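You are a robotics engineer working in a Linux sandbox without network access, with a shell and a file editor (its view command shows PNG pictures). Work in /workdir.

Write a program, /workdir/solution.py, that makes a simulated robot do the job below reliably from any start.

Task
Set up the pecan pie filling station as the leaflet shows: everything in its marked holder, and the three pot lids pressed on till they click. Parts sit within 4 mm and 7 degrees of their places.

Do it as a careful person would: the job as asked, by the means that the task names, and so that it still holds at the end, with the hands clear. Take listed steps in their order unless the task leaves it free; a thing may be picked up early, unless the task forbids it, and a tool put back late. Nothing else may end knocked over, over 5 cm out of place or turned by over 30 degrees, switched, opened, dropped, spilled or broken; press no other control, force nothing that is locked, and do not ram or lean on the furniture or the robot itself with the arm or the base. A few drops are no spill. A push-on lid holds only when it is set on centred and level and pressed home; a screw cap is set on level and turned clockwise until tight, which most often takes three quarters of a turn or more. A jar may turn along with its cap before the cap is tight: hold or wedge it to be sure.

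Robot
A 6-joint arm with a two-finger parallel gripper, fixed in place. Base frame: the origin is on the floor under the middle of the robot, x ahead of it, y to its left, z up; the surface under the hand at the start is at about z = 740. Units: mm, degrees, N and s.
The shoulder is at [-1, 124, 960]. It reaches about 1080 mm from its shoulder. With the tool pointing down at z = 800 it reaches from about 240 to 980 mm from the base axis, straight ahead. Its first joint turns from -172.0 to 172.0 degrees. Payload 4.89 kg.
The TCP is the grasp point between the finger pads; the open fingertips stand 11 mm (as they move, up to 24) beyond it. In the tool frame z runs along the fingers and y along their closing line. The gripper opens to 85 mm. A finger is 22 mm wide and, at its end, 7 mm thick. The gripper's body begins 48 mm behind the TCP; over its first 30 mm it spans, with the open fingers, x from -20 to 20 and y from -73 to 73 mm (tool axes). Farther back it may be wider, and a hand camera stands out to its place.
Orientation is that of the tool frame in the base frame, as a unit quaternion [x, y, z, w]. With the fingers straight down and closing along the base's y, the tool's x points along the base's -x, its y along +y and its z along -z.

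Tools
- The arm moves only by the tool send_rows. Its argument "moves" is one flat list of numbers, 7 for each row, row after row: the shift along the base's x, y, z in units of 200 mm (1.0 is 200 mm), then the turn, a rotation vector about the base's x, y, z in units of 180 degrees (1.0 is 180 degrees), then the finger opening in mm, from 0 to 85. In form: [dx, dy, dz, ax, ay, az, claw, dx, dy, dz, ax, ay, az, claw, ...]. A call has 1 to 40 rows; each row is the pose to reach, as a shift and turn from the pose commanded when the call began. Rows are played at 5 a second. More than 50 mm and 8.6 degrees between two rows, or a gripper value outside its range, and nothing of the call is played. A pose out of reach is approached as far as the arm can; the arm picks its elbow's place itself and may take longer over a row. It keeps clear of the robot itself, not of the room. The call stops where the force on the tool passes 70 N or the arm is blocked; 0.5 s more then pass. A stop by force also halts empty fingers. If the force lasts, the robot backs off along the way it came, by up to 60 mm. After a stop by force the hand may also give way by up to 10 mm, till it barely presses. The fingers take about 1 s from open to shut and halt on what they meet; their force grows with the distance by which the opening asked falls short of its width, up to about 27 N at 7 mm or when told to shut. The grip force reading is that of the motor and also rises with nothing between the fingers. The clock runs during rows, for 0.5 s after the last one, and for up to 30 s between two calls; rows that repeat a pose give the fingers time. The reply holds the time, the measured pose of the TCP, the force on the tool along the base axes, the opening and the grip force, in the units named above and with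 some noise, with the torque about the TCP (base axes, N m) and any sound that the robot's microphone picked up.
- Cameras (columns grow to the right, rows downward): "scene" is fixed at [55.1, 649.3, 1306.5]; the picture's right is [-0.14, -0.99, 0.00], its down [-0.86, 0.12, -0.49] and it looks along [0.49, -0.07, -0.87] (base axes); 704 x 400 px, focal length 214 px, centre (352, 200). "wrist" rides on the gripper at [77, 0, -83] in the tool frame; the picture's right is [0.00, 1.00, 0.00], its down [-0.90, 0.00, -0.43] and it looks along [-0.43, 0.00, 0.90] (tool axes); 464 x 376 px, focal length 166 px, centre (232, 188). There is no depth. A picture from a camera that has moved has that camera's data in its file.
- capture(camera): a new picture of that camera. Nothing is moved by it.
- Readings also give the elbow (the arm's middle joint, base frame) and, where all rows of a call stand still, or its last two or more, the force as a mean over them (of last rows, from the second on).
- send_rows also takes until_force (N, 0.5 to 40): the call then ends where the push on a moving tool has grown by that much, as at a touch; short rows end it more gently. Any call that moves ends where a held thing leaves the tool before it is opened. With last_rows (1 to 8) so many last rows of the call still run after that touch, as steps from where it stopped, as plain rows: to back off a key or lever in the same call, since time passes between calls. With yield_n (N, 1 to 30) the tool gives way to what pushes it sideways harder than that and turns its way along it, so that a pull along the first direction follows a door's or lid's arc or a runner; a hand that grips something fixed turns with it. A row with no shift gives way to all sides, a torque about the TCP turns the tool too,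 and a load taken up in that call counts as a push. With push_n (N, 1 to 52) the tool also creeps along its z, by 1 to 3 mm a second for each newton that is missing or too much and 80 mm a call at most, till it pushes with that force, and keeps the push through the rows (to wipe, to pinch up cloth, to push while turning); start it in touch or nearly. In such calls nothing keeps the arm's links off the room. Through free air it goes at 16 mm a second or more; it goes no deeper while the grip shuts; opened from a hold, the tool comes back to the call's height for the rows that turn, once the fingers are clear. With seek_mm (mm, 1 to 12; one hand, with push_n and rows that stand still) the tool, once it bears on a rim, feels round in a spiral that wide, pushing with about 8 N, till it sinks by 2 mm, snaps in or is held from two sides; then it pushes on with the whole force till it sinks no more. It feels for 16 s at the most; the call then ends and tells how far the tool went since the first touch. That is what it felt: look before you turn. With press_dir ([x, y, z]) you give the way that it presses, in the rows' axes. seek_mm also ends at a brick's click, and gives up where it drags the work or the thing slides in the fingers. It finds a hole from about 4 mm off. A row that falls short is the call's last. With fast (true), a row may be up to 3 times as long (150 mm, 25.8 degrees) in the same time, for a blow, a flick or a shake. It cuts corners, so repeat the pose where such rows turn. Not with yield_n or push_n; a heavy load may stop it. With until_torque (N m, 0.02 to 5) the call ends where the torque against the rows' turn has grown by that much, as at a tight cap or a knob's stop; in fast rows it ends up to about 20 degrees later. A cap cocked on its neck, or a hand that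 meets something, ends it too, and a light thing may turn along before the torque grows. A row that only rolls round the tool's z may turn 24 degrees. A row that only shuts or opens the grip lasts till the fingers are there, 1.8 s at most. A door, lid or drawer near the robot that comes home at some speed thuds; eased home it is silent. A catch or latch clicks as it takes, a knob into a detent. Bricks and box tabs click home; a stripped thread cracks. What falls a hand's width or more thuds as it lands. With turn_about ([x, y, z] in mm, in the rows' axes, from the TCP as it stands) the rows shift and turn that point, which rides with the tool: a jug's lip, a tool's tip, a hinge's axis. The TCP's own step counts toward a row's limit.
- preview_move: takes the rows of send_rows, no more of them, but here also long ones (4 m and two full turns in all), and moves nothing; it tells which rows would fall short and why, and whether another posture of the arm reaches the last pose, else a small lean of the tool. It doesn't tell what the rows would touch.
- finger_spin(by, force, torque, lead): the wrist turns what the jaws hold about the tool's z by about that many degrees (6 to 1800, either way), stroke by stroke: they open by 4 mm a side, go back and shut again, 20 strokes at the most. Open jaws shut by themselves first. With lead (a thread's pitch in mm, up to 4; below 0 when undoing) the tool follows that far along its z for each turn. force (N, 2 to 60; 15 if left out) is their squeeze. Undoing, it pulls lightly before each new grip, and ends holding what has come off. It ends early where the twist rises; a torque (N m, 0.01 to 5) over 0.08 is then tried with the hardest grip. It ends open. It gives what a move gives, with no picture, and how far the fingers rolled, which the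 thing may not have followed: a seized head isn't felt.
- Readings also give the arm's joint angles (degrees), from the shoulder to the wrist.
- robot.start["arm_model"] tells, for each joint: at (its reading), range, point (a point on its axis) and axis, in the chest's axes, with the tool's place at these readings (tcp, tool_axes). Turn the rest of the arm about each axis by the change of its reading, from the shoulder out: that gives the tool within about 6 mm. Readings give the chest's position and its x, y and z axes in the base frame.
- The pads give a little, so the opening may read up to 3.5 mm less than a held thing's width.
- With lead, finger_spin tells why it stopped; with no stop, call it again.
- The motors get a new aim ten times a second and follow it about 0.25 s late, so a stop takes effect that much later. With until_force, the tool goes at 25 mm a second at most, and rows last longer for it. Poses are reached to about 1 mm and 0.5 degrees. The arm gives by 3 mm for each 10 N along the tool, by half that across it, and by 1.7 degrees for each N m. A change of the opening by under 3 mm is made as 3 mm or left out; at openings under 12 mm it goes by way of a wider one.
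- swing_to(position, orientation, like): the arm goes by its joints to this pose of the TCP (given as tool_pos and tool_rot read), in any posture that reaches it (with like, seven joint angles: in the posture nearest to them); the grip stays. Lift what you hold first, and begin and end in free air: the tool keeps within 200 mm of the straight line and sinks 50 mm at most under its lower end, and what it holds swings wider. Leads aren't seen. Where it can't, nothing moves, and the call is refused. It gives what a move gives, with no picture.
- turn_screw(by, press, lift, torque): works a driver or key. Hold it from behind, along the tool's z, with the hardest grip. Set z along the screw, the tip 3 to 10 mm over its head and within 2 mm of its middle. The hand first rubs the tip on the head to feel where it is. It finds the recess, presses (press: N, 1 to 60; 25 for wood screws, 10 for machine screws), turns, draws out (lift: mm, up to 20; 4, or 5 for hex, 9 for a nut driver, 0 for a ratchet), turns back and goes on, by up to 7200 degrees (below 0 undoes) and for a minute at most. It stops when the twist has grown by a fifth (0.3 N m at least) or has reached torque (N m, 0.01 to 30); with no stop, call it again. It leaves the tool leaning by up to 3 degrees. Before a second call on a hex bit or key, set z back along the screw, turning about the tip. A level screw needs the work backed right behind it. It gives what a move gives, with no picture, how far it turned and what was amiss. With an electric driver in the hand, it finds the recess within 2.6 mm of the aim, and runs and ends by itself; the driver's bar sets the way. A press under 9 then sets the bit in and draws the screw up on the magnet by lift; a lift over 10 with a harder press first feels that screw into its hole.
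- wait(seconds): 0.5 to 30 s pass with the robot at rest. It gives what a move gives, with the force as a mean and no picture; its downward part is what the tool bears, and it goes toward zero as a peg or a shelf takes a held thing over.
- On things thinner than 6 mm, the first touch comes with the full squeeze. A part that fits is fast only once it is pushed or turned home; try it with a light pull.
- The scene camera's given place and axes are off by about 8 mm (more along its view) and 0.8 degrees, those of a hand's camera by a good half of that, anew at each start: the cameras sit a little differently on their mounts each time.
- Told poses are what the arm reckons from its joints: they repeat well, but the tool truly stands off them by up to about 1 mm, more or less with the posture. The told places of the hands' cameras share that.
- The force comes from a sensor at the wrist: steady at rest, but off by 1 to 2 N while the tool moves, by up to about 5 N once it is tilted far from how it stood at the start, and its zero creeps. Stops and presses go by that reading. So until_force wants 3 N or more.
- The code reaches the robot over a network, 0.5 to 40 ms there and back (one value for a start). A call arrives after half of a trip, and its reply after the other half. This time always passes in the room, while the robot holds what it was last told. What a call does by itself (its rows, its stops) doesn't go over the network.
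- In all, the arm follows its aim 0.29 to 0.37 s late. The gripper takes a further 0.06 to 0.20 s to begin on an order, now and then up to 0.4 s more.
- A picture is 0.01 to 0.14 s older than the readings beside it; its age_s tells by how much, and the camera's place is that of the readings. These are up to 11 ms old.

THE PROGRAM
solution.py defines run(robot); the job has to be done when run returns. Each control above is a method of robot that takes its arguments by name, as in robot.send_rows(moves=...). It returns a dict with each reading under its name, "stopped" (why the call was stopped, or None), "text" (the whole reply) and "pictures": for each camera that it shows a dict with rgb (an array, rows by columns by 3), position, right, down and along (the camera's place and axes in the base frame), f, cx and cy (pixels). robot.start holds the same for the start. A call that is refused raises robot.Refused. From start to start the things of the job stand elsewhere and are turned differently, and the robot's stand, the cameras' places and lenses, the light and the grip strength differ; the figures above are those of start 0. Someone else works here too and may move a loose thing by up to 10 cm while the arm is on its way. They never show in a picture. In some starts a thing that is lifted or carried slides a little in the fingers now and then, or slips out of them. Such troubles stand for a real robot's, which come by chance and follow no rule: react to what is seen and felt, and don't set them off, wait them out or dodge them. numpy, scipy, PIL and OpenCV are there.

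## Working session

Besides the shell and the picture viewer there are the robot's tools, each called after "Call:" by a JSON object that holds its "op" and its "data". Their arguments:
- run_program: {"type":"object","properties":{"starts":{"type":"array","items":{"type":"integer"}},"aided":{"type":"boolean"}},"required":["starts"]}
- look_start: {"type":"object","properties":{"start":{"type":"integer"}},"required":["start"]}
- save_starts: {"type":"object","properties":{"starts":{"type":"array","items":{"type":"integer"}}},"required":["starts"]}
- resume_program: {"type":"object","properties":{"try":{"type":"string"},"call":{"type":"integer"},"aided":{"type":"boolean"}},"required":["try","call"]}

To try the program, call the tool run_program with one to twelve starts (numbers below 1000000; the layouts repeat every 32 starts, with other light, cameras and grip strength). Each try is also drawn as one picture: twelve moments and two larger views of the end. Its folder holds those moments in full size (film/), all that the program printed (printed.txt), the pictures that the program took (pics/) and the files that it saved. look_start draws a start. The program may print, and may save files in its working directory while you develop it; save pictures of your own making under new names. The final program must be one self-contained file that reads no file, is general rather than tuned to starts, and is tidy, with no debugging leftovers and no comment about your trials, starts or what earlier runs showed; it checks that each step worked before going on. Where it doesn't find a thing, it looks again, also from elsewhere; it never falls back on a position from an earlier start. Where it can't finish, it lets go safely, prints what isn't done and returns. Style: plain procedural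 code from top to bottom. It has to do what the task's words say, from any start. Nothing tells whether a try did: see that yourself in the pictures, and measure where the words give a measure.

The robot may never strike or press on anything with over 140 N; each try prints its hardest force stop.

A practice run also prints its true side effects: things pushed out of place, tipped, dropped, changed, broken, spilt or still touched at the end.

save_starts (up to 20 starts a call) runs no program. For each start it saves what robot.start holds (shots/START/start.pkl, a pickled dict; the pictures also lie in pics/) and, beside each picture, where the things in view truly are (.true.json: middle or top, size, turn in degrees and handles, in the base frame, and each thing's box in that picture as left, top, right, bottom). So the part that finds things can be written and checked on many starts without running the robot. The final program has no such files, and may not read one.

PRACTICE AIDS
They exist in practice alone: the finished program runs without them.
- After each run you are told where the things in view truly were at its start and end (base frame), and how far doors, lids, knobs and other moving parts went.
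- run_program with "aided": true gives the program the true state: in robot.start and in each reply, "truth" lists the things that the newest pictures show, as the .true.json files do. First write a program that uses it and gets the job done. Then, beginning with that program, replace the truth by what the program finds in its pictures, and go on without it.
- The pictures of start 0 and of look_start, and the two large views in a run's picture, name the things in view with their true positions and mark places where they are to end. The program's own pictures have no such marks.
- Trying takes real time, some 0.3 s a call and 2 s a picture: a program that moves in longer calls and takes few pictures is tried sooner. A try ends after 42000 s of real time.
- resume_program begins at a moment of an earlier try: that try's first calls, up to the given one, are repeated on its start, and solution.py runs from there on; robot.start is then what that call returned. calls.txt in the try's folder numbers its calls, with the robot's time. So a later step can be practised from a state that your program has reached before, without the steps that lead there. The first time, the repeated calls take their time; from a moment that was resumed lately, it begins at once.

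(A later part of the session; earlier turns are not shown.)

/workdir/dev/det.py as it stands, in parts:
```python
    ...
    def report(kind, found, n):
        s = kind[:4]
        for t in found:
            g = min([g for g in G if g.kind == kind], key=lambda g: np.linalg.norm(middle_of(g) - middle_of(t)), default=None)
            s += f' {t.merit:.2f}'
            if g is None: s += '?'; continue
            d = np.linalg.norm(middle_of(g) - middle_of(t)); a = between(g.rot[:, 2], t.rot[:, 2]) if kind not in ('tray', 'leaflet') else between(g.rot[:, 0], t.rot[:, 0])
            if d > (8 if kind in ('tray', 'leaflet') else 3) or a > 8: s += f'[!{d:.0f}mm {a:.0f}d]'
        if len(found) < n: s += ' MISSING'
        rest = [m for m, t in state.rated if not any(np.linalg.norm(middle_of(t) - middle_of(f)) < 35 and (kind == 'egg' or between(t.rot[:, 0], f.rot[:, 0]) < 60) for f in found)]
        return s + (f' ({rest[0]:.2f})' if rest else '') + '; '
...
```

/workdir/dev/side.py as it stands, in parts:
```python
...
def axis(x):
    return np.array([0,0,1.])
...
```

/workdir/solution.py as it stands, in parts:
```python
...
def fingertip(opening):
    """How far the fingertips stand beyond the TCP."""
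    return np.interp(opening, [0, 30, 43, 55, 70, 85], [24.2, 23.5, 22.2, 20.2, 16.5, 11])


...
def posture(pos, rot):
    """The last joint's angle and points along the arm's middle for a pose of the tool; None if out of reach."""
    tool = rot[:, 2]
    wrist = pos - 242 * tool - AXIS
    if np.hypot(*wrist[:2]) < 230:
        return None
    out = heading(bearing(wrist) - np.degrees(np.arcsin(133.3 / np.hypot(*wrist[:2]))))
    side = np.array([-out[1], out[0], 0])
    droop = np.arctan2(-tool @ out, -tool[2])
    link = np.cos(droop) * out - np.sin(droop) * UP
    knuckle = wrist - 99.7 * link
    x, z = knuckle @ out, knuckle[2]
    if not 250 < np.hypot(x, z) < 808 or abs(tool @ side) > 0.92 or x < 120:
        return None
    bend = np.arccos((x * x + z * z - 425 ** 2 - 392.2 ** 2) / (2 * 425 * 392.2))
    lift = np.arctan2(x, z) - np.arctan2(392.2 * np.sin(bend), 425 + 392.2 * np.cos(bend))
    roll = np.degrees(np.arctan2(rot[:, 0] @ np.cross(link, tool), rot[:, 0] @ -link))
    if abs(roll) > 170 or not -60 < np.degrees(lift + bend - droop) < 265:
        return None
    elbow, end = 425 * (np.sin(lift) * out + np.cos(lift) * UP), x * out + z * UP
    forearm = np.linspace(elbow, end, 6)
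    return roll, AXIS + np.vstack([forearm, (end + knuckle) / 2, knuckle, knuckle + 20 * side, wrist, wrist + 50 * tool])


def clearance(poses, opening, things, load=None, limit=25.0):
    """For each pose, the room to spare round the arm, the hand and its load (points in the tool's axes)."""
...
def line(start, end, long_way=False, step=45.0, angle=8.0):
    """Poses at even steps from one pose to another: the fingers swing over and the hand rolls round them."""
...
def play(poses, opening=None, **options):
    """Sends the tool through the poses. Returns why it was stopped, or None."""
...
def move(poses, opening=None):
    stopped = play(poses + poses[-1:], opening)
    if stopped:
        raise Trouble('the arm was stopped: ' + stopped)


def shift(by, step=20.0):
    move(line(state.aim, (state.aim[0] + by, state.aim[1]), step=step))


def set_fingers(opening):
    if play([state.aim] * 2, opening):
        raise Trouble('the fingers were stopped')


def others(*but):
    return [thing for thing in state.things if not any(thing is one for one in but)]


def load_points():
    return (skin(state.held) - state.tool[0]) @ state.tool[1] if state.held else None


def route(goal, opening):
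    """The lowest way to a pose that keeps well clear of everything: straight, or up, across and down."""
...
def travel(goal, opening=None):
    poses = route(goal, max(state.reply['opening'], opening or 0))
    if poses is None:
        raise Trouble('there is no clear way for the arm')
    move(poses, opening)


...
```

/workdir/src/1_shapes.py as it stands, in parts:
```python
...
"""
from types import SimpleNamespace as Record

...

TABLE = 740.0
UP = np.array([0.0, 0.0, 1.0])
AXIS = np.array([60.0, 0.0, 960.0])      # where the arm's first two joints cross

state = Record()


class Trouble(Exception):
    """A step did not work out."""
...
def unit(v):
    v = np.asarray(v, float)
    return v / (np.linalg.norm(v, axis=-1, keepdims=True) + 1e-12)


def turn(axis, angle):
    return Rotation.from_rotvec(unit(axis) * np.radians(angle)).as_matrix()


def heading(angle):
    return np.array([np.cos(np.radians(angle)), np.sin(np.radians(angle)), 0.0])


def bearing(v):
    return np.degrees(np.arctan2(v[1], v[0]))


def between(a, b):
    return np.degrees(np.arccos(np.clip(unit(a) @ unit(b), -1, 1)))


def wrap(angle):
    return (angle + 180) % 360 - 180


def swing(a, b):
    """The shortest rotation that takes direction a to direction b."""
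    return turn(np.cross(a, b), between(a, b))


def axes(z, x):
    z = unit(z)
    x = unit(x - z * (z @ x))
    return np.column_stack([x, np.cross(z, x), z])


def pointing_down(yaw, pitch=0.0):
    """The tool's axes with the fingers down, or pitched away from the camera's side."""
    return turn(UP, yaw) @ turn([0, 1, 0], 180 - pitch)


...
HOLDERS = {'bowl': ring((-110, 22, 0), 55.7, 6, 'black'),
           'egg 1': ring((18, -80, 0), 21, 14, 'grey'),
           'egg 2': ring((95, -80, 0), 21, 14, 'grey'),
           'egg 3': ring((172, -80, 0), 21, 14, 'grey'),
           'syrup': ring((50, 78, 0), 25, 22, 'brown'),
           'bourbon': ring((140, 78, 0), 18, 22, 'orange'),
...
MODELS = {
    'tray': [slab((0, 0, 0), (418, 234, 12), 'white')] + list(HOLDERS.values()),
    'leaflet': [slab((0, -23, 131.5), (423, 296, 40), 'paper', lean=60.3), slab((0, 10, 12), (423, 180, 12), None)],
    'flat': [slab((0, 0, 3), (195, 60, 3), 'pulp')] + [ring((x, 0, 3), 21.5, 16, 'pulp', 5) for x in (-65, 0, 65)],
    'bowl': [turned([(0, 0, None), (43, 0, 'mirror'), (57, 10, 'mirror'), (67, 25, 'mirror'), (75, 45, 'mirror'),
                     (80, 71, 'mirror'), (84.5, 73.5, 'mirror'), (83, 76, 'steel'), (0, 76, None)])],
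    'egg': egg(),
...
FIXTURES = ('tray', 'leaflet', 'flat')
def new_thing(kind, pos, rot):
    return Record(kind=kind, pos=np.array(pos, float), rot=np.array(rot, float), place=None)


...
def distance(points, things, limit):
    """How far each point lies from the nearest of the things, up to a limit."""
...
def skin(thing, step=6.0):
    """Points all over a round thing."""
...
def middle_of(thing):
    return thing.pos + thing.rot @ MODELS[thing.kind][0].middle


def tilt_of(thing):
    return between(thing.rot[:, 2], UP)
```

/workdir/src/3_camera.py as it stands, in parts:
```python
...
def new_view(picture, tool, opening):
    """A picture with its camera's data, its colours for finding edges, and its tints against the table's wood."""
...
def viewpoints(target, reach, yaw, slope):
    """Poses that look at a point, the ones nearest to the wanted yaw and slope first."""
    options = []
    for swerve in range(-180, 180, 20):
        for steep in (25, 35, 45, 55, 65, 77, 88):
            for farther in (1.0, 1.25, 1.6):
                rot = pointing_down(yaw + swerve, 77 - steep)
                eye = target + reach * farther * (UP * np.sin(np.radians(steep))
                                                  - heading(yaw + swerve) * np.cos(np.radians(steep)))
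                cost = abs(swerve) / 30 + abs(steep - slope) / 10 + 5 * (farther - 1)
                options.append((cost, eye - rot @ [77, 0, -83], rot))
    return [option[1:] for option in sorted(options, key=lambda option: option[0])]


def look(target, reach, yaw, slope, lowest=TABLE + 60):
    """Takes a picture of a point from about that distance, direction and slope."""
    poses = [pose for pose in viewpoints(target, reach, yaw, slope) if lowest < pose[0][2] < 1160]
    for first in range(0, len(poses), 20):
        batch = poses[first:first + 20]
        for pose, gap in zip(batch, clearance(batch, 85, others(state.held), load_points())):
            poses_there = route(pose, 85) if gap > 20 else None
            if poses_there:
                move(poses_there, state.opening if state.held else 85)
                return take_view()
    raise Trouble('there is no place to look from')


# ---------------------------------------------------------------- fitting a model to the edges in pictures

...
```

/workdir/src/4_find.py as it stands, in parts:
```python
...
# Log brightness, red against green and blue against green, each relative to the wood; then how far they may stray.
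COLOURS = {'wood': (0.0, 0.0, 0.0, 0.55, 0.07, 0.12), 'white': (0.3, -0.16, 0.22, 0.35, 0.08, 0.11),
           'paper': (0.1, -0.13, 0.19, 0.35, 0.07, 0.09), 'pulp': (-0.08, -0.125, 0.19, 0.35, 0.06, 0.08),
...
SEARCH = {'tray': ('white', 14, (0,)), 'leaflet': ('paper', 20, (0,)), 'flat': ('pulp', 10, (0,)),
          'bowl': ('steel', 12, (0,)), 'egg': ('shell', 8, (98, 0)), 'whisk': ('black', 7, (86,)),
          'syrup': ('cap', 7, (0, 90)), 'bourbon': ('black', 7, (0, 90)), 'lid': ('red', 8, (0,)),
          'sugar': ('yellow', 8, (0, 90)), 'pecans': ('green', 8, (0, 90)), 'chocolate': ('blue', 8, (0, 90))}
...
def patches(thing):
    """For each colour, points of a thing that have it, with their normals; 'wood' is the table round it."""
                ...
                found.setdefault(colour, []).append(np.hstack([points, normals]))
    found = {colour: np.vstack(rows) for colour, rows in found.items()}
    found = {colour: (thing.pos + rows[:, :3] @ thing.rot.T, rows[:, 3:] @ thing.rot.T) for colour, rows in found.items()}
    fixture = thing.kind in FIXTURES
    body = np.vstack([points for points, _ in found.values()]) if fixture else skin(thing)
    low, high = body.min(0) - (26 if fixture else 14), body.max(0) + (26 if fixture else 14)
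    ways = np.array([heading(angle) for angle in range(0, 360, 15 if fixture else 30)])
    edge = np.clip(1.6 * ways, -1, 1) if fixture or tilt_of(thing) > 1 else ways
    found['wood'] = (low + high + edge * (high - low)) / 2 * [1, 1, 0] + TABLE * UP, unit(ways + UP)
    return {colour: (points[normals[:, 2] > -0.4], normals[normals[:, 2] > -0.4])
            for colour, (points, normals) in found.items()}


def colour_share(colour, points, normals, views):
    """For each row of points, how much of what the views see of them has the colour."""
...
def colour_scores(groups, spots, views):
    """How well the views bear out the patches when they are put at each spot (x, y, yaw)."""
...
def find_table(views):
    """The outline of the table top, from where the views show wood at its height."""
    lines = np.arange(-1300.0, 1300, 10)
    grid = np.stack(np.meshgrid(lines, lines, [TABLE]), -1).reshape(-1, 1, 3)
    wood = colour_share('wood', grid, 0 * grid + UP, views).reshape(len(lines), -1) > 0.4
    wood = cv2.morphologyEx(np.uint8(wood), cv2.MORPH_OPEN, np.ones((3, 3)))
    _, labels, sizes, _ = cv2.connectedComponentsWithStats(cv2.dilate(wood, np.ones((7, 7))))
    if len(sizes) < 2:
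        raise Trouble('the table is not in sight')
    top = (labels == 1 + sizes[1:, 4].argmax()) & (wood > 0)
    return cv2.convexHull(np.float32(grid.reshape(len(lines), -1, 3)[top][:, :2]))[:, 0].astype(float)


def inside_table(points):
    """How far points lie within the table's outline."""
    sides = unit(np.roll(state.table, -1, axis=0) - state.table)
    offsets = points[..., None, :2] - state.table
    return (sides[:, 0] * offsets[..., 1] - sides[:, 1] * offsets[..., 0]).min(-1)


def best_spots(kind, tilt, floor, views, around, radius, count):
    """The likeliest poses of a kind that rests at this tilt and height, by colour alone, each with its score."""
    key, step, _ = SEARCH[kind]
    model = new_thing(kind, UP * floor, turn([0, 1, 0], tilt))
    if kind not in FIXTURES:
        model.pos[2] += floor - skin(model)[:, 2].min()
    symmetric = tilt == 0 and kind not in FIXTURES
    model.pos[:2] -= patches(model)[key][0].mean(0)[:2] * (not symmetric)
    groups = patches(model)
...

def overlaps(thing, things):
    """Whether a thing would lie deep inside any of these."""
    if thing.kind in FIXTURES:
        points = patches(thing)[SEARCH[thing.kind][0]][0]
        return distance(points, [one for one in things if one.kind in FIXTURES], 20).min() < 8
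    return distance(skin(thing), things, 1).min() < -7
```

```bash
cd /workdir && python3 - <<'EOF'
s = open('/workdir/src/1_shapes.py').read()
s = s.replace("(80, 71, 'mirror'), (84.5, 73.5, 'mirror'), (83, 76, 'steel'), (0, 76, None)])],", "(82, 70, 'mirror'), (89.3, 75.3, 'mirror'), (83, 75.5, 'steel'), (0, 75.5, None)])],")
open('/workdir/src/1_shapes.py', 'w').write(s)
s = open('/workdir/src/4_find.py').read()
a = s.index("def best_spots"); b = s.index("def overlaps")
s = s[:a] + '''def guesses(kind, tilt, floor, views, around, radius):
    """Yields poses of a kind that rests at this tilt and height, the likeliest by colour first, with their scores."""
    key, step, _ = SEARCH[kind]
    model = new_thing(kind, UP * floor, turn([0, 1, 0], tilt))
    if kind not in FIXTURES:
        model.pos[2] += floor - skin(model)[:, 2].min()
    symmetric = tilt == 0 and kind not in FIXTURES
    model.pos[:2] -= patches(model)[key][0].mean(0)[:2] * (not symmetric)
    groups = patches(model)
    rough = {colour: groups[colour] for colour in (key, 'wood')} if kind in FIXTURES else groups

    lines = np.arange(-radius, radius + 1, step)
    spots = np.stack(np.meshgrid(around[0] + lines, around[1] + lines, [0]), -1).reshape(-1, 3)
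    spots = spots[(np.hypot(*(spots[:, :2] - around[:2]).T) <= radius) & (inside_table(spots) > -25)]
    spots = spots[distance(spots + (floor + 6) * UP, [one for one in state.things if one.kind != 'flat'], 1) > 0]
    core = np.array([heading(angle) for angle in range(0, 360, 90)]) * (30 if kind in FIXTURES else step)
    core = {key: groups[key] if symmetric else (core + groups[key][0][:, 2].mean() * UP, 0 * core + UP)}
    spots = spots[colour_scores(core, spots, views) > 0.13]
    spots = np.vstack([spots + [0, 0, yaw] for yaw in range(0, 360, 360 if symmetric else 45 if kind == 'egg' else 15)])
    scores = colour_scores(rough, spots, views)

    fine = np.stack(np.meshgrid(range(-2, 3), range(-2, 3), [0] if symmetric else range(-2, 3)), -1).reshape(-1, 3)
    rounds = [(rough, 0.4, 4), (groups, 0.35, 1.5), (groups, 0.12, 0.6)]
    while scores.max(initial=0) > 0.1:
        spot, score = spots[scores.argmax()], scores.max()
        alike = (np.abs(wrap(spots[:, 2] - spot[2])) < 100) | (kind in ('egg', 'flat'))
        scores[(np.hypot(*(spots - spot)[:, :2].T) < 4 * step) & alike] = 0
        for used, along, round_ in rounds:
            near = spot + fine * [along * step, along * step, round_]
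            spot = near[colour_scores(used, near, views).argmax()]
        spin = turn(UP, spot[2])
        yield score, new_thing(kind, spin @ model.pos + [spot[0], spot[1], 0], spin @ model.rot)


def settle(thing, views, widths=(4, 3, 2, 1.5, 1.5)):
    """Fits a thing that rests on the table; a lying egg may point any way, its blunt end included."""
    if thing.kind != 'egg':
        upright = tilt_of(thing) < 1 and thing.kind not in FIXTURES
        return fit(thing, views, [5, 5, 0, 0, 0, 0 if upright else 5], widths)
    tries = []
    for angle in (0, 60, 120, 180, 240, 300) if tilt_of(thing) > 45 else (0,):
        trial = new_thing('egg', thing.pos, turn(UP, angle) @ thing.rot)
        trial.pos += middle_of(thing) - middle_of(trial)
        tries.append((fit(trial, views, [4, 4, 1.5, 12, 12, 20], widths, itself=thing), trial))
    result, best = max(tries, key=lambda one: one[0][0] - one[0][2])
    thing.pos, thing.rot = best.pos, best.rot
    return result


def search(kind, views, around, radius, count=1, fallen=False):
    """Up to so many things of a kind that the views show and that are not known yet, the surest first."""
    tilts = SEARCH[kind][2] if fallen or kind == 'egg' else SEARCH[kind][2][:1]
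    floors = (TRAY_TOP,) if kind == 'tray' else (TABLE, TRAY_TOP + 6) if fallen else (TABLE,)
    found, rated = [], []
    for tilt, floor in product(tilts, floors):
        for score, thing in islice(guesses(kind, tilt, floor, views, around, radius), 30):
            if len(found) == count and found[-1].merit > 1.1 * score:
                break
            if overlaps(thing, state.things):
                continue
            share, length, error = settle(thing, views)
            if floor > TRAY_TOP:
                share, length, error = fit(thing, views, [5, 5, 5, 8, 8, 8])
            colour = colour_scores(patches(thing), np.zeros((1, 3)), views)[0]
            thing.merit = colour ** 0.5 * share * (1.2 - error) * min(1, length / 30)
            rated.append(thing)
            found = []
            for one in sorted(rated, key=lambda one: -one.merit):
                if one.merit > 0.15 and len(found) < count and not overlaps(one, state.things + found):
                    found.append(one)
    state.rated = sorted([(one.merit, one) for one in rated], key=lambda one: -one[0])
    return found


''' + s[b:]
s = s.replace("unit(ways + UP)\n", "unit(UP + ways * min(1, (body[:, 2].max() - TABLE) / 80) ** 2)\n")
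s = s.replace("wood = colour_share('wood', grid", "wood = colour_share('plain', grid").replace("COLOURS = {'wood': (0.0, 0.0, 0.0, 0.55, 0.07, 0.12), ", "COLOURS = {'wood': (0.0, 0.0, 0.0, 0.55, 0.07, 0.12), 'plain': (0.05, -0.01, 0.0, 0.5, 0.08, 0.1),\n           ")
s = s.replace("return cv2.convexHull(np.float32(grid.reshape(len(lines), -1, 3)[top][:, :2]))[:, 0].astype(float)", "corners = cv2.boxPoints(cv2.minAreaRect(np.float32(grid.reshape(len(lines), -1, 3)[top][:, :2])))\n    return cv2.convexHull(corners)[:, 0].astype(float)")
open('/workdir/src/4_find.py', 'w').write(s)
s = open('/workdir/src/1_shapes.py').read()
s = s.replace("from types import", "from itertools import islice, product\nfrom types import").replace("TABLE = 740.0\n", "TABLE = 740.0\nTRAY_TOP = TABLE + 11.6\n")
open('/workdir/src/1_shapes.py', 'w').write(s)
EOF
sed -i 's/d > (8 if kind/d > (12 if kind/' dev/det.py; python3 dev/gt.py runs/011_start{0,1,2,3,4,5,6,7,8,9,10,11} >/dev/null
(python3 dev/det.py runs/011_start{0,1,2,3,4,5} > /tmp/a.txt 2>&1 & python3 dev/det.py runs/011_start{6,7,8,9,10,11} > /tmp/b.txt 2>&1; wait); cat /tmp/a.txt /tmp/b.txt
```

```text
011_start0 21s tray 0.45 (0.08); area 91; leaf 0.78 (0.28); bowl 0.59 (0.05); lid 0.95 0.95 0.95; choc 0.36; peca 0.59; suga 0.42; syru 0.68; bour 0.61; whis 0.57; flat 0.38 (0.17); egg 0.96 0.90 0.81; 
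011_start1 24s tray 0.23 (0.08); area 92; leaf 0.81? (0.19); bowl 0.40 (0.07); lid 0.63 0.63 0.39; choc 0.31; peca 0.45; suga 0.29; syru 0.48 (0.03); bour 0.37; whis 0.36 (0.13); flat 0.28 (0.10); egg 0.88 0.76 0.72[!1mm 13d]; 
011_start2 23s tray 0.49 (0.08); area 92; leaf 0.71 (0.16); bowl 0.61 (0.06); lid 0.99 0.94 0.93; choc 0.54; peca 0.42; suga 0.34; syru 0.62; bour 0.56; whis 0.51; flat 0.32 (0.13); egg 0.88 0.85 0.71; 
011_start3 23s tray 0.34 (0.06); area 92; leaf 0.84; bowl 0.48 (0.07); lid 0.88 0.69 0.68; choc 0.27; peca 0.42; suga 0.36; syru 0.51; bour 0.49; whis 0.38 (0.18); flat 0.38 (0.15); egg 0.93 0.84 0.67; 
011_start4 39s tray 0.29 (0.05); area 98; leaf 0.72? (0.05); bowl 0.49 (0.07); lid 0.90 0.80 0.76; choc 0.45; peca 0.42; suga 0.51; syru 0.62; bour 0.43; whis 0.48; flat 0.24 (0.09); egg 0.53 0.25 0.19[!12mm 125d] (0.07); 
011_start5 23s tray 0.39 (0.10); area 92; leaf 0.71 (0.47); bowl 0.54 (0.06); lid 0.90 0.90 0.77; choc 0.42; peca 0.47; suga 0.36; syru 0.67; bour 0.51; whis 0.44 (0.06); flat 0.37 (0.22); egg 0.92 0.91 0.89; 
011_start6 23s tray 0.33 (0.07); area 92; leaf 0.72? (0.18); bowl 0.64 (0.05); lid 0.98 0.85 0.81; choc 0.41; peca 0.45; suga 0.34; syru 0.61; bour 0.50; whis 0.55; flat 0.25 (0.15); egg 0.91 0.90 0.86 (0.35); 
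011_start7 21s tray 0.45 (0.11); area 91; leaf 0.74? (0.45); bowl 0.52 (0.06); lid 1.02 1.01 0.86; choc 0.46; peca 0.43; suga 0.41; syru 0.69; bour 0.63; whis 0.53; flat 0.43 (0.27); egg 0.87 0.84 0.78; 
011_start8 20s tray 0.33 (0.08); area 80; leaf 0.79?; bowl 0.60 (0.07); lid 0.95 0.93 0.86; choc 0.53; peca 0.45; suga 0.34; syru 0.63; bour 0.55; whis 0.50; flat 0.38 (0.14); egg 0.83 0.72 0.68; 
011_start9 24s tray 0.41 (0.08); area 91; leaf 0.67 (0.46); bowl 0.57 (0.09); lid 1.03 0.94 0.86; choc 0.38; peca 0.42; suga 0.37; syru 0.71; bour 0.43; whis 0.54; flat 0.30 (0.19); egg 1.03 0.77 0.51[!2mm 9d] (0.37); 
011_start10 24s tray 0.22 (0.06); area 91; leaf 0.63? (0.38); bowl 0.58 (0.04); lid 0.95 0.87 0.82; choc 0.58; peca 0.48; suga 0.38; syru 0.64; bour 0.58; whis 0.43 (0.20); flat 0.36 (0.17); egg 0.93 0.72 0.71; 
011_start11 23s tray 0.43 (0.09); area 92; leaf 0.71? (0.41); bowl 0.58 (0.06); lid 0.88 0.88 0.85; choc 0.42; peca 0.39; suga 0.39; syru 0.60; bour 0.49; whis 0.51; flat 0.37 (0.22); egg 0.92 0.91 0.89; 
```

```bash
cd /workdir && cat > src/5_handle.py <<'EOF'
# ---------------------------------------------------------------- keeping track of the things

COUNTS = {'leaflet': 1, 'bowl': 1, 'lid': 3, 'chocolate': 1, 'pecans': 1, 'sugar': 1, 'syrup': 1, 'bourbon': 1,
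          'whisk': 1, 'flat': 1, 'egg': 3}


def outward(point):
    return bearing(point - AXIS)


def copy_of(thing):
    return new_thing(thing.kind, thing.pos, thing.rot)


def lacking(kind):
    return COUNTS[kind] - sum(thing.kind == kind for thing in state.things)


def find_tray():
    """Looks over the table from high up, in one direction after another, till the tray is seen."""
    for direction, away in ((25, 600), (60, 600), (-15, 600), (40, 750), (0, 750), (100, 600), (-55, 600)):
        middle = np.r_[AXIS[:2], TABLE] + away * heading(direction)
        view = look(middle, 500, direction, 77, TABLE + 340)
        state.table = find_table([view])
        found = search('tray', [view], middle, 650) if state.table is not None else []
        if found:
            state.tray = found[0]
            state.things.append(state.tray)
            return view
    raise Trouble('the tray was not found')


def round_tray(x, y):
    """A point of the table, x to the right of the tray's middle and y behind it, and the bearing of y."""
    back = state.tray.rot[:, 1] * np.sign(state.tray.rot[:, 1] @ (state.tray.pos - AXIS))
    return np.r_[state.tray.pos[:2], TABLE] + x * np.cross(back, UP) + y * back, bearing(back)


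def look_round_tray(stations, reach, lowest):
    views = []
    for x, y, swerve, slope in stations:
        target, yaw = round_tray(x, y)
        views.append(look(target, reach, yaw + swerve, slope, lowest))
    return views


def calibrate(views):
    """Fits the tray and the camera's mount together."""
    share = fit(state.tray, views, [5, 5, 0.2, 0, 0, 2], (6, 4, 3, 2, 1.5, 1.5), mount=(6, 1))[0]
    if share < 0.5:
        raise Trouble('the pictures of the tray do not agree')


def take_stock():
    """Finds the tray, calibrates the camera on it and finds everything else."""
    views = [find_tray()]
    views += look_round_tray([(450, 100, 0, 65), (400, -120, -60, 77), (170, -100, 50, 77), (-170, -100, -50, 77),
                              (-420, -150, 60, 77), (-400, 50, 0, 65)], 430, TABLE + 310)
    calibrate(views)
    state.table = find_table(views)
    for kind, count in COUNTS.items():
        state.things += search(kind, views, state.tray.pos, 800, count)
    lowest = TABLE + (310 if lacking('leaflet') else 190)
    views += look_round_tray([(-40, -20, 80, 65), (0, -20, 0, 45), (40, -20, -80, 65), (0, -40, 0, 88)], 300, lowest)
    calibrate(views)
    for thing in others(state.tray):
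        settle(thing, views, (2, 1.5))
    if any(lacking(kind) for kind in COUNTS):
        search_table()


def search_table():
    """Looks over the whole table again, from closer by, for whatever is not known."""
    for swerve in (-40, 40):
        views = look_round_tray([(x, y, swerve * np.sign(y), 70) for x, y in
                                 ((-500, -180), (-450, 120), (-200, -180), (0, 40), (250, -180), (300, 150),
                                  (550, 100), (520, -180))], 330, TABLE + (310 if lacking('leaflet') else 210))
        for kind in COUNTS:
            if lacking(kind):
                state.things += search(kind, views, state.tray.pos, 850, lacking(kind), kind not in FIXTURES)
        if not any(lacking(kind) for kind in COUNTS if kind != 'flat'):
            return


def find_again(thing):
    """Forgets where a thing was and looks for it round there, then on the whole table."""
    state.things = others(thing)
    around = np.r_[middle_of(thing)[:2], TABLE]
    shift(UP * np.clip(TABLE + 210 - state.aim[0][2], 0, 80))
    views = [look(around, 310, outward(around) + swerve, slope, TABLE + 200)
             for swerve, slope in ((0, 55), (60, 70), (-60, 70))]
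    for one in others(state.tray):
        if not one.place and not in_place(one, views):
            state.things = others(one)
            state.things += search(one.kind, views, one.pos, 200, 1, one.kind not in FIXTURES)
    state.things += search(thing.kind, views, around, 260, 1, True)
    if any(lacking(kind) for kind in COUNTS if kind not in FIXTURES):
        search_table()


def in_place(thing, views):
    """False if the views have a thing's place well in sight and do not show it there."""
    trial = copy_of(thing)
    share, length, _ = fit(trial, views, [1.5, 1.5, 0.5, 0, 0, 0], (2, 1.5), itself=thing)
    return length < 40 or share > 0.3


def look_closely(thing):
    """Fits a thing in full from low views on two sides. Returns the share of its outline that was found."""
    middle, reach = middle_of(thing), 115 + 1.3 * MODELS[thing.kind][0].span
    yaws = outward(middle) + np.array([-45, 45])
    if tilt_of(thing) > 45:
        across = outward(middle) + (bearing(thing.rot[:, 2]) - outward(middle) + 180) % 180 - 90
        yaws = [across + 50 * np.sign(wrap(outward(middle) - across)), across]
    views = [look(middle, reach, yaw, slope, subject=thing) for yaw, slope in zip(yaws, (45, 35))]
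    if thing.kind == 'egg' and not thing.place:
        settle(thing, views, (6, 4, 2.5, 1.5))
    return fit(thing, views, [4, 4, 3, 8, 8, 8], (5, 3, 2, 1.5, 1.5))[0]


# ---------------------------------------------------------------- choosing how to grip

def grip(height, width, depth, pitch=0, side=0.0, spin=0, cost=0.0):
    """A pose of the tool in a thing's axes, with the point at this height so deep between the fingertips."""
    rot = pointing_down(0, pitch) @ turn(UP, spin)
    return Record(pos=UP * height - rot @ [side, 0, fingertip(width) - depth], rot=rot, width=width, cost=cost)


def leaning(height, width, depth, pitches):
    return [grip(height, width, depth, pitch, cost=abs(pitch) / 3) for pitch in pitches]


GRIPS = {
    'bowl': [Record(pos=np.array([0, 81.5, 76]), rot=turn([1, 0, 0], -13) @ pointing_down(yaw), width=4.3, cost=0)
             for yaw in (0, 180)],
    'egg': [grip(25, 42.5, 8.5)] + [grip(25, 42.5, 7, pitch, 4.5 * np.sign(pitch), cost=2 + abs(pitch - 42) / 30)
                                    for pitch in (20, 35, 43, 50, 58, -35, -45, -55, -63)],
    'syrup': leaning(126, 23.6, 17, (0, 15, -15, 30)) + leaning(68, 48, 13, (45, -45, 55, -55)),
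    'bourbon': leaning(103, 23, 17, (0, 15, -15, 30)) + leaning(52, 33.5, 9, (45, -45, 55, -55)),
    'lid': [grip(8, 58.3, 6)] + [grip(9.5, 58.3, 4.5, pitch, cost=8) for pitch in (14, -14)],
    'whisk': [grip(height, 21, 9, pitch, cost=abs(pitch - 58) / 5 + abs(height - 75) / 10)
              for height in (62, 75) for pitch in (56, 62, 68)]}
GRIPS.update({kind: leaning(58, 53.6, 12, (0, 15, -15, 30, 45, -45, 55, -55)) for kind in ('sugar', 'pecans', 'chocolate')})

# Grips across or along a lying egg, good only for taking it out of a tight spot.
FREEING = [grip(25 + 3 * abs(np.sin(np.radians(spin))), np.hypot(42.5 * np.cos(np.radians(spin)), 57 * np.sin(np.radians(spin))),
                7, pitch, spin=spin, cost=4 * abs(np.sin(np.radians(spin))))
           for pitch in (60, 80, 100, 120) for spin in range(-180, 180, 30)]


def tool_poses(pos, rot, held):
    """The tool's poses for one grip, all round a thing's axis."""
    base = axes(rot[:, 2], -UP if between(rot[:, 2], UP) > 20 else heading(0))
    poses = [(pos + r @ held.pos, r @ held.rot) for r in (base @ turn(UP, roll) for roll in range(0, 360, 15))]
    return [pose for pose in poses if between(pose[1][:, 2], -UP) < 70]


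def roominess(poses, opening, things):
    """A score for each pose by the room at it and on the ways in and out; very low where there is none."""
    loose = [thing for thing in things if thing is not state.tray]
    gaps = np.full((2, len(poses)), 12.0)
    for back, up in ((0, 0), (20, 0), (45, 0), (75, 0), (0, 25), (0, 60)):
        able = np.flatnonzero(gaps.min(0) > -1)
        moved = [(poses[i][0] - back * poses[i][1][:, 2] + up * UP, poses[i][1]) for i in able]
        for row, group in zip(gaps, (loose, [state.tray])):
            row[able] = np.minimum(row[able], clearance(moved, opening, group, limit=12))
    scores = 6 * np.sqrt(np.maximum(gaps[0], 0)) + 2 * np.clip(gaps[1], -1, 4)
    rolls = np.array([abs(posture(*pose)[0]) if gap > -1 else 0 for pose, gap in zip(poses, gaps.min(0))])
    return np.where(gaps.min(0) > -1, scores - np.maximum(rolls - 120, 0) / 6, -999)


def best_setting(thing, seat, held, coming):
    """The score and the pose of the best way to set a thing on a seat, turning little from the pose it comes from."""
    poses = tool_poses(seat.pos, seat.rot, held)
    scores = roominess(poses, release_opening(held), others(thing, seat.on))
    scores -= [between(rot[:, 0], coming[:, 0]) / 60 + between(rot[:, 2], -UP) / 30 for _, rot in poses]
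    return (scores.max(), poses[scores.argmax()]) if poses else (-999, None)


def release_opening(held):
    return held.width + (9 if held.width > 10 else 24)


def plan(thing, seat, grips):
    """The best grip that can both take a thing and set it on the seat, with the pose and opening to take it."""
    best = None
    for held in grips:
        poses = tool_poses(thing.pos, thing.rot, held)
        options = []
        for gap, cost in ((15, 0), (8, 5)) if held.width > 10 else ((32, 0),):
            scores = roominess(poses, held.width + gap, others(thing)) - cost
            options += [(score - between(pose[1][:, 0], state.aim[1][:, 0]) / 60 - abs(pose[1][2, 1]) * 12, pose, gap)
                        for score, pose in zip(scores, poses) if score > -99]
        if options:
            score, pose, gap = max(options, key=lambda option: option[0])
            if best is None or score - held.cost + 29 > best.score:
                score += best_setting(thing, seat, held, pose[1])[0] - held.cost
                if score > -99 and (best is None or score > best.score):
                    best = Record(score=score, grip=held, pose=pose, opening=held.width + gap)
    return best


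def spare_seats(thing, around):
    """Yields free places on the table near a point, where a thing can rest for a while."""
    lines = np.arange(-450.0, 451, 30)
    spots = np.stack(np.meshgrid(around[0] + lines, around[1] + lines, [TABLE]), -1).reshape(-1, 3)
    span = MODELS[thing.kind][0].span
    room = np.minimum(distance(spots + 10 * UP, others(thing), 150), inside_table(spots)) - span
    away = np.hypot(*(spots - AXIS)[:, :2].T)
    scores = np.minimum(room, 70) - np.hypot(*(spots - around)[:, :2].T) / 10
    scores[(room < 25) | (away < 380) | (away > 880)] = -999
    tilt = SEARCH[thing.kind][2][0 if tilt_of(thing) < 45 and thing.kind != 'egg' or thing.kind == 'egg' else -1]
    while scores.max() > -999:
        spot = spots[scores.argmax()]
        scores[np.hypot(*(spots - spot)[:, :2].T) < 70] = -999
        for swerve in (180, 120, 240) if tilt else (0,):
            trial = new_thing(thing.kind, spot, turn(UP, outward(spot) + swerve) @ turn([0, 1, 0], tilt))
            trial.pos += np.r_[(spot - middle_of(trial))[:2], TABLE - skin(trial)[:, 2].min()]
            yield Record(pos=trial.pos, rot=trial.rot, rim=0.0, on=None, place=None)


def seat_of(place):
    """Where a thing belongs: in a holder of the tray or, for a lid, on the pot in it."""
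    if place in HOLDERS:
        holder = HOLDERS[place]
        return Record(pos=state.tray.pos + state.tray.rot @ holder.at, rot=np.eye(3), rim=holder.profile[:, 1].max(),
                      on=None, place=place)
    below = placed(place.split()[0])
    if below is None:
        raise Trouble('its pot is not in place')
    return Record(pos=below.pos + 76 * below.rot[:, 2], rot=np.eye(3), rim=8.0, on=below, place=place)


def placed(place):
    return next((thing for thing in state.things if thing.place == place), None)


# ---------------------------------------------------------------- taking a thing and setting it down

def creep(by, force):
    """Moves slowly till the tool is pushed back. Returns whether it was."""
    stopped = play(line(state.aim, (state.aim[0] + by, state.aim[1]), step=3), until_force=force)
    if stopped and 'as was asked' not in stopped:
        raise Trouble('the arm was stopped: ' + stopped)
    return bool(stopped)


def go_exactly(pos, rot):
    """A short move, followed by a correction of what the arm fell short."""
    move(line(state.aim, (pos, rot), step=15, angle=5))
    if np.linalg.norm(pos - state.tool[0]) > 0.3:
        shift(pos - state.tool[0])


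def still_there(thing, view):
    """Whether a view from just above shows a thing where it is thought to be; takes over a small shift."""
    trial = copy_of(thing)
    share, length, _ = fit(trial, [view], [2, 2, 0, 0, 0, 0], (6, 4, 2.5, 1.5), itself=thing)
    if share < 0.33 or np.linalg.norm(trial.pos - thing.pos) > 5:
        return False
    thing.pos = trial.pos
    return True


def pick_up(thing, way):
    """Grips a thing as planned. Returns False if it was not there."""
    pos, rot = way.pose
    tips = pos + (fingertip(way.opening) * rot[:, 2] + 11 * np.outer([-1, 1], rot[:, 0]))
    top = skin(thing)[:, 2].max() if thing.kind != 'whisk' else pos[2]
    back = np.clip((top + 12 - tips[:, 2].min()) / -rot[2, 2], 30, 75)
    travel((pos - back * rot[:, 2], rot), way.opening)
    before = thing.pos
    if not still_there(thing, take_view()):
        return False
    pos = pos + thing.pos - before
    go_exactly(pos - back * rot[:, 2], rot)
    if creep(back * rot[:, 2], 6):
        shift(-np.linalg.norm(state.aim[0] - pos + back * rot[:, 2]) * rot[:, 2])
        return False
    set_fingers(way.grip.width - 5 if thing.kind == 'egg' else 0)
    if abs(state.reply['opening'] - way.grip.width) > (2.2 if thing.kind == 'bowl' else 3.3):
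        set_fingers(way.opening)
        shift(-back * rot[:, 2])
        return False
    pos, rot = state.tool
    between_fingers = (thing.pos - pos) @ rot
    if thing.kind != 'bowl':
        between_fingers[1] = -(way.grip.pos @ way.grip.rot)[1]
    state.held, state.in_hand, state.width = thing, (between_fingers, rot.T @ thing.rot), state.reply['opening']
    state.taken_from, thing.place = Record(pos=thing.pos, rot=thing.rot, rim=0.0, on=None, place=None), None
    shift(UP * 25, 9)
    return True


def held_grip():
    """The grip as it truly is."""
    pos, rot = state.in_hand
    return Record(pos=-pos @ rot, rot=rot.T, width=state.width)


def look_in_hand(view):
    """Fits the held thing, which may have slid or turned between the pads."""
    thing, (pos, rot) = state.held, state.tool
    freedom = {'bowl': [2, 1, 2, 5, 3, 1], 'egg': [2, 0, 2, 0.5, 0.5, 0.5]}.get(thing.kind, [2, 0, 2, 0.3, 2, 0.3])
    pivot = pos + 12 * rot[:, 2]
    tries = []
    for slide, spin in ((0, 0), (6, 0), (12, 0), (0, 10), (0, -10), (6, 20), (6, -20), (20, 0)):
        sag = turn(rot[:, 1], spin)
        trial = new_thing(thing.kind, pivot + sag @ (thing.pos - pivot) - slide * UP, sag @ thing.rot)
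        share = fit(trial, [view], freedom, (8, 5, 3, 2, 1.5), rot, pivot, itself=thing)[0]
        tries.append((share - 0.05 * bool(tries), trial))
        if tries[0][0] > 0.6:
            break
    share, trial = max(tries, key=lambda one: one[0])
    if share > 0.3:
        thing.pos, thing.rot = trial.pos, trial.rot
        state.in_hand = (thing.pos - pos) @ rot, rot.T @ thing.rot
    return share


def seen_seat(seat, view):
    """The seat's middle as this view has it, which takes out the arm's own error in this posture."""
    if not seat.place:
        return seat.pos
    tray = copy_of(state.tray)
    share, length, _ = fit(tray, [view], [0.15, 0.15, 0.08, 0, 0, 0], (4, 2.5, 1.5), itself=state.tray)
    if length > 200 and share < 0.3:
        raise Trouble('the tray is not where it was')
    return seat.pos + tray.pos - state.tray.pos


def set_down(seat):
    """Carries the held thing over its seat, lines it up by a picture and lowers it till it stands."""
    thing = state.held
    for attempt in range(4):
        if attempt == 0 or between(thing.rot[:, 2], seat.rot[:, 2]) > 8:
            score, pose = best_setting(thing, seat, held_grip(), state.aim[1])
            if score < -99:
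                raise Trouble('there is no room for the hand at its place')
            travel((pose[0] + UP * (seat.rim + 14), pose[1]))
        view = take_view()
        look_in_hand(view)
        if between(thing.rot[:, 2], seat.rot[:, 2]) > 8:
            continue
        foot = seen_seat(seat, view)
        righting = swing(thing.rot[:, 2], seat.rot[:, 2])
        pos, rot = foot + righting @ (state.tool[0] - thing.pos), righting @ state.tool[1]
        go_exactly(pos + UP * (seat.rim + 5), rot)
        touched = creep(-UP * (seat.rim + 11), 3.5 if thing.kind == 'egg' else 5)
        above = state.tool[0][2] - pos[2]
        if touched and above < max(3.0, min(seat.rim - 3, 6)):
            return
        shift(UP * (seat.rim + 14 - above), 9)
    raise Trouble('it does not go into its place')


def let_go():
    """Opens the fingers and draws them back off the thing."""
    thing, held = state.held, held_grip()
    state.held = None
    set_fingers(release_opening(held))
    ways = [-60 * state.aim[1][:, 2], 60 * UP]
    gaps = [clearance(line(state.aim, (state.aim[0] + way, state.aim[1]), step=10), state.opening, others(thing)).min()
            for way in ways]
    shift(ways[int(gaps[0] < min(0, gaps[1]))], 12)


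def press_lid(lid):
    """Presses on a lid with the fingertips, harder and harder, till it snaps on."""
    poses = [(lid.pos + UP * (17 + fingertip(24)), pointing_down(yaw)) for yaw in range(0, 360, 15)]
    scores = roominess(poses, 24, others(lid)) - [between(rot[:, 0], state.aim[1][:, 0]) / 20 for _, rot in poses]
    pos, rot = poses[scores.argmax()]
    travel((pos + 20 * UP, rot), 24)
    go_exactly(pos, rot)
    unloaded, start, snapped = state.reply['wrist_force'][2], state.aim[0], False
    while not snapped and state.reply['wrist_force'][2] - unloaded < 52 and start[2] - state.aim[0][2] < 36:
        shift(-3 * UP, 0.8)
        snapped = heard_snap()
    shift(start + 15 * UP - state.aim[0], 6)
    return snapped


def heard_snap():
    return any(row.startswith('heard') and ('snap' in row or 'click' in row) for row in state.reply['text'].split('\n'))


EOF
cat > src/6_run.py <<'EOF'
# ---------------------------------------------------------------- the job

STEPS = [('bowl', 'bowl'), ('egg', 'egg 3'), ('egg', 'egg 2'), ('egg', 'egg 1'), ('syrup', 'syrup'),
         ('bourbon', 'bourbon'), ('sugar', 'sugar'), ('pecans', 'pecans'), ('chocolate', 'chocolate'),
         ('lid', 'sugar lid'), ('lid', 'pecans lid'), ('lid', 'chocolate lid'), ('whisk', 'whisk')]


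def sits_well(thing):
    """Measures a thing in its place from two sides."""
    seat = seat_of(thing.place)
    share = look_closely(thing)
    if share < 0.3:
        find_again(thing)
        return False
    off = middle_of(thing) - seat.pos - UP * MODELS[thing.kind][0].middle[2]
    print(f'{thing.place}: {np.hypot(*off[:2]):.1f} mm aside, {off[2]:.1f} mm high, {tilt_of(thing):.1f} degrees')
    return np.linalg.norm(off) < 3.5 and tilt_of(thing) < 5.5


def choose(kind, place):
    """The thing to go in a place next, and how to take it there or else to a free spot."""
    seat = seat_of(place)
    things = [thing for thing in state.things if thing.kind == kind and thing.place == place]
    things = things or [thing for thing in state.things if thing.kind == kind and not thing.place]
    if not things:
        search_table()
        raise Trouble('it was not found')
    things.sort(key=lambda thing: -distance(skin(thing), others(thing), 40).min())
    return things[0], seat


def try_step(kind, place):
    thing, seat = choose(kind, place)
    if not thing.place and (kind in ('egg', 'whisk') or tilt_of(thing) > 3) and look_closely(thing) < 0.4:
        find_again(thing)
        return False
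    way = plan(thing, seat, GRIPS[kind])
    if way is None:
        for seat in islice(spare_seats(thing, thing.pos), 12):
            state.things = others(thing)
            onward = plan(new_thing(kind, seat.pos, seat.rot), seat_of(place), GRIPS[kind])
            state.things.append(thing)
            way = onward and plan(thing, seat, FREEING if kind == 'egg' else GRIPS[kind])
            if way:
                break
        else:
            raise Trouble('there is no way to grip it')
    if not pick_up(thing, way):
        find_again(thing)
        return False
    set_down(seat)
    let_go()
    thing.place = seat.place
    if not thing.place:
        return False
    if kind == 'lid' and not press_lid(thing):
        return False
    return sits_well(thing)


def recover():
    """After a mishap: sets down what is still held, or looks for what was lost."""
    thing = state.held
    if thing is None:
        return
    if state.reply['opening'] < state.width - 2.5:
        state.held = None
        find_again(thing)
        return
    for seat in islice(spare_seats(thing, thing.pos), 6):
        if best_setting(thing, seat, held_grip(), state.aim[1])[0] > -99:
            set_down(seat)
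            let_go()
            return


def run(robot):
    state.robot, state.hands, state.things, state.held = robot, {}, [], None
    state.mount, state.wood, state.opening = np.zeros(6), np.array([5.1, 0.2, -0.33]), 85
    note(robot.start)
    state.aim = state.tool
    shift(UP * max(0.0, TABLE + 360 - state.aim[0][2]), 45)
    take_stock()
    undone = []
    for kind, place in STEPS:
        for attempt in range(5):
            try:
                if try_step(kind, place):
                    break
            except Trouble as trouble:
                print(f'{place}: {trouble}')
                recover()
        else:
            undone.append(place)
    shift(UP * 60)
    print('not done: ' + ', '.join(undone) if undone else 'done')
EOF
python3 - <<'EOF'
s = open('/workdir/src/3_camera.py').read()
a = s.index("def look("); b = s.index("# ---------------------------------------------------------------- fitting")
s = s[:a] + '''def look(target, reach, yaw, slope, lowest=TABLE + 40, subject=None):
    """Takes a picture of a point from about that distance, direction and slope, with nothing before the subject."""
    poses = [pose for pose in viewpoints(target, reach, yaw, slope) if lowest < pose[0][2] < 1160]
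    if subject:
        eyes = np.array([pos + rot @ CAMERA for pos, rot in poses])
        sights = np.linspace(target + 30 * unit(eyes - target), eyes, 16)
        poses = [pose for pose, gap in zip(poses, distance(sights, others(subject), 20).min(0)) if gap > 10]
    for first in range(0, len(poses), 20):
        batch = poses[first:first + 20]
        for pose, gap in zip(batch, clearance(batch, 85, others(state.held), load_points())):
            way = route(pose, 85) if gap > 16 else None
            if way:
                move(way, state.opening if state.held else 85)
                return take_view()
    raise Trouble('there is no place to look from')


''' + s[b:]
s = s.replace("rot @ [77, 0, -83]", "rot @ CAMERA")
open('/workdir/src/3_camera.py', 'w').write(s)
s = open('/workdir/src/1_shapes.py').read()
s = s.replace("\nstate = Record()", "CAMERA = np.array([77.0, 0.0, -83.0])    # the wrist camera in the tool's axes\n\nstate = Record()")
open('/workdir/src/1_shapes.py', 'w').write(s)
s = open('/workdir/src/4_find.py').read()
s = s.replace("        raise Trouble('the table is not in sight')", "        return None")
open('/workdir/src/4_find.py', 'w').write(s)
EOF
cat > dev/log.py <<'EOF'

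# ---- development only
import pickle as _pk, sys as _sys, time as _time
_LOG = []; _T = open('trace.txt', 'w')
np.set_printoptions(suppress=True, precision=1, linewidth=220)
def _p(*a): print(f"{state.reply['time']:6.1f} c{state.calls}", *a, file=_T, flush=True)
state.calls = 0
_NAMES = dict(tray='tray', leaflet='leaflet', flat='egg flat', bowl='bowl', egg='brown egg', syrup='syrup', bourbon='bourbon', sugar='sugar', pecans='pecan pot', chocolate='chocolate', lid='lid', whisk='whisk')
def _true(t):
    c = [x for x in getattr(state, 'truth', None) or [] if _NAMES[t.kind] in x['name']]
    if not c: return ''
    x = min(c, key=lambda x: np.linalg.norm(middle_of(t) - x['centre'])); return f"[true-me {x['centre'] - middle_of(t)} tilt {x['tilt']}]"
def take_view():
    q = state.robot.capture(camera='wrist'); p = q['pictures']['wrist']; state.calls += 1
    _LOG.append(dict(picture={k: v for k, v in p.items() if k != 'rgb'}, tool=state.tool, opening=state.reply['opening'], truth=q.get('truth'),
        tag=_sys._getframe(1).f_code.co_name + '<' + _sys._getframe(2).f_code.co_name, time=state.reply['time'], mount=np.array(state.mount), table=getattr(state, 'table', None), call=state.calls,
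        things=[(t.kind, t.pos.copy(), t.rot.copy(), t.place, t is state.held) for t in state.things]))
    _pk.dump(_LOG, open('log.pkl', 'wb')); state.truth = q.get('truth')
    return new_view(p, state.tool, state.reply['opening'])
def _wrap(name, fmt):
    f = globals()[name]
    def g(*a, **k):
        t0 = _time.process_time(); r = f(*a, **k); m = fmt(r, *a, **k)
        if m is not None: _p(f'v{len(_LOG)-1}', name, m, f'({_time.process_time()-t0:.0f}s)' if _time.process_time() - t0 > 3 else '')
        return r
    globals()[name] = g
_note = note
def note(reply):
    _note(reply); state.calls += reply is not state.robot.start
    h = [l for l in reply['text'].split('\n') if l.startswith('heard')]
    if h or (reply['stopped'] and 'as was asked' not in reply['stopped']): _p('!!', reply['stopped'], h, state.tool[0], reply['wrist_force'], reply['opening'])
_fit = fit
def fit(thing, *a, **k):
    r = _fit(thing, *a, **k); state.last_fit = np.round(r, 2).tolist(); return r
_wrap('search', lambda r, kind, *a, **k: f"{kind} {[(round(t.merit, 2).item(), middle_of(t).round().tolist(), round(tilt_of(t))) for t in r]}" if len(_LOG) > 7 or len(r) < COUNTS.get(kind, 1) or min(t.merit for t in r) < .25 else None)
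_wrap('calibrate', lambda r, v: f'{state.mount} {state.last_fit} z {state.tray.pos[2]:.1f}')
_wrap('look_closely', lambda r, t, *a: f'{t.kind} {state.last_fit} {middle_of(t)} tilt {tilt_of(t):.1f} az {bearing(t.rot[:, 2]):.0f} {_true(t)}')
_wrap('still_there', lambda r, t, v: f'{t.kind} {r} {state.last_fit} {_true(t)}')
_wrap('pick_up', lambda r, t, w: f"{t.kind} {r} score {w.score:.0f} beta {between(w.grip.rot[:, 2], -UP) * np.sign(-w.grip.rot[2, 0]):.0f} tilt {between(w.pose[1][:, 2], -UP):.0f} open {w.opening:.0f} width {state.reply['opening']} grip {state.reply['grip_force']}")
_lih = look_in_hand
def look_in_hand(view):
    a = state.in_hand; r = _lih(view); b = state.in_hand
    _p(f'v{len(_LOG)-1} in hand {r:.2f} foot {b[0] - a[0]} turn {Rotation.from_matrix(b[1] @ a[1].T).as_rotvec(degrees=True)} width {state.reply["opening"]} tilt {tilt_of(state.held):.1f} {_true(state.held)}'); return r
_wrap('seen_seat', lambda r, s, v: f'{r - s.pos} {state.last_fit}')
_wrap('go_exactly', lambda r, p, rot: f'err {state.tool[0] - p} {between(state.tool[1][:, 2], rot[:, 2]):.1f}' if np.linalg.norm(state.tool[0] - p) > .5 else None)
_wrap('creep', lambda r, by, f: f"{r} foot z {state.held.pos[2]:.1f} xy {state.held.pos[:2]} F {state.reply['wrist_force']}" if state.held else f"touched F {state.reply['wrist_force']}" if r else None)
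_wrap('press_lid', lambda r, l: f'{r}')
_wrap('sits_well', lambda r, t: f'{t.place} {r} ' + (f'off {(middle_of(t) - seat_of(t.place).pos - UP * MODELS[t.kind][0].middle[2])}' if t.place else ''))
_wrap('find_again', lambda r, t: f'{t.kind}')
_wrap('try_step', lambda r, k, p: f'{p} {r} -----------------')
EOF
cat > dev/mk.sh <<'EOF'
#!/bin/bash
cd /workdir; cat src/*.py "$@" > solution.py; (cd /tmp && python3 -c "import runpy; runpy.run_path('/workdir/solution.py')") && wc -l solution.py
EOF
chmod +x dev/mk.sh; dev/mk.sh dev/log.py
```

```text
1309 solution.py
```

Call:
{"op": "run_program", "data": {"starts": [5], "aided": true}}

```text
start 5: the program ran to its end; ended at 903 s after 477 calls; force stops 0; side effects: none; picture: runs/012_start5/film.png
truly, at the start (base frame, mm): filling station tray middle [539.0, 414.0, 763.0], turned -43.0 degrees; small mixing bowl middle [294.0, 816.0, 778.0], turned -169.0 degrees; brown egg middle [61.0, 712.0, 760.0], turned -138.0 degrees; brown egg middle [108.0, 612.0, 760.0], turned 135.0 degrees; brown egg middle [276.0, 635.0, 760.0], turned -162.0 degrees; sugar pot middle [897.0, -35.0, 782.0], turned 109.0 degrees; pecan pot middle [977.0, 208.0, 782.0], turned 44.0 degrees; chocolate chip pot middle [807.0, 77.0, 782.0], turned 10.0 degrees; corn syrup bottle middle [788.0, 207.0, 807.0], turned 49.0 degrees; bourbon bottle middle [656.0, 166.0, 796.0], turned -176.0 degrees; short whisk middle [375.0, 310.0, 759.0], turned -44.0 degrees; pot lid middle [549.0, 147.0, 747.0], turned -68.0 degrees; pot lid middle [719.0, 19.0, 747.0], turned 130.0 degrees; pot lid middle [799.0, -76.0, 747.0], turned -95.0 degrees; egg flat middle [210.0, 562.0, 749.0], turned -45.0 degrees; leaflet middle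 [709.0, 627.0, 873.0], turned -42.0 degrees
truly, at the end (base frame, mm): filling station tray middle [539.0, 414.0, 763.0], turned -43.0 degrees; small mixing bowl middle [472.0, 507.0, 789.0], turned -169.0 degrees; brown egg middle [610.0, 236.0, 779.0], turned 91.0 degrees; brown egg middle [498.0, 340.0, 779.0], turned 112.0 degrees; brown egg middle [555.0, 288.0, 779.0], turned 103.0 degrees; sugar pot middle [550.0, 398.0, 793.0], turned 19.0 degrees; pecan pot middle [606.0, 346.0, 793.0], turned 71.0 degrees; chocolate chip pot middle [662.0, 293.0, 793.0], turned 40.0 degrees; corn syrup bottle middle [629.0, 437.0, 818.0], turned 49.0 degrees; bourbon bottle middle [696.0, 376.0, 807.0], turned -175.0 degrees; short whisk middle [348.0, 470.0, 865.0], turned -26.0 degrees; pot lid middle [550.0, 398.0, 834.0], turned 7.0 degrees; pot lid middle [606.0, 346.0, 834.0], turned 145.0 degrees; pot lid middle [662.0, 293.0, 834.0], turned -65.0 degrees; egg flat middle [210.0, 562.0, 749.0], turned -45.0 degrees
bowl: 2.0 mm aside, -0.4 mm high, 0.2 degrees
egg 3: 2.8 mm aside, -0.8 mm high, 6.2 degrees
egg 3: 2.9 mm aside, -0.6 mm high, 4.7 degrees
egg 2: 2.3 mm aside, -0.5 mm high, 5.6 degrees
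egg 2: 2.9 mm aside, -0.3 mm high, 5.5 degrees
egg 1: 3.2 mm aside, -0.2 mm high, 5.6 degrees
egg 1: 2.4 mm aside, -0.4 mm high, 5.6 degrees
egg 1: 2.5 mm aside, -0.1 mm high, 2.9 degrees
syrup: 0.5 mm aside, -0.4 mm high, 0.2 degrees
bourbon: 1.1 mm aside, -0.8 mm high, 0.3 degrees
sugar: 0.5 mm aside, -0.7 mm high, 0.3 degrees
pecans: 1.1 mm aside, -0.8 mm high, 0.1 degrees
chocolate: 0.4 mm aside, -0.9 mm high, 0.2 degrees
sugar lid: 0.9 mm aside, 0.4 mm high, 1.5 degrees
pecans lid: 0.5 mm aside, 0.6 mm high, 1.7 degrees
chocolate lid: 0.4 mm aside, 0.7 mm high, 1.5 degrees
whisk: 2.4 mm aside, -3.6 mm high, 4.2 degrees
whisk: 0.3 mm aside, 8.1 mm high, 0.8 degrees
whisk: 2.6 mm aside, -3.5 mm high, 4.0 degrees
whisk: 2.5 mm aside, -4.3 mm high, 3.2 degrees
whisk: 3.3 mm aside, -4.0 mm high, 4.3 degrees
not done: whisk
```

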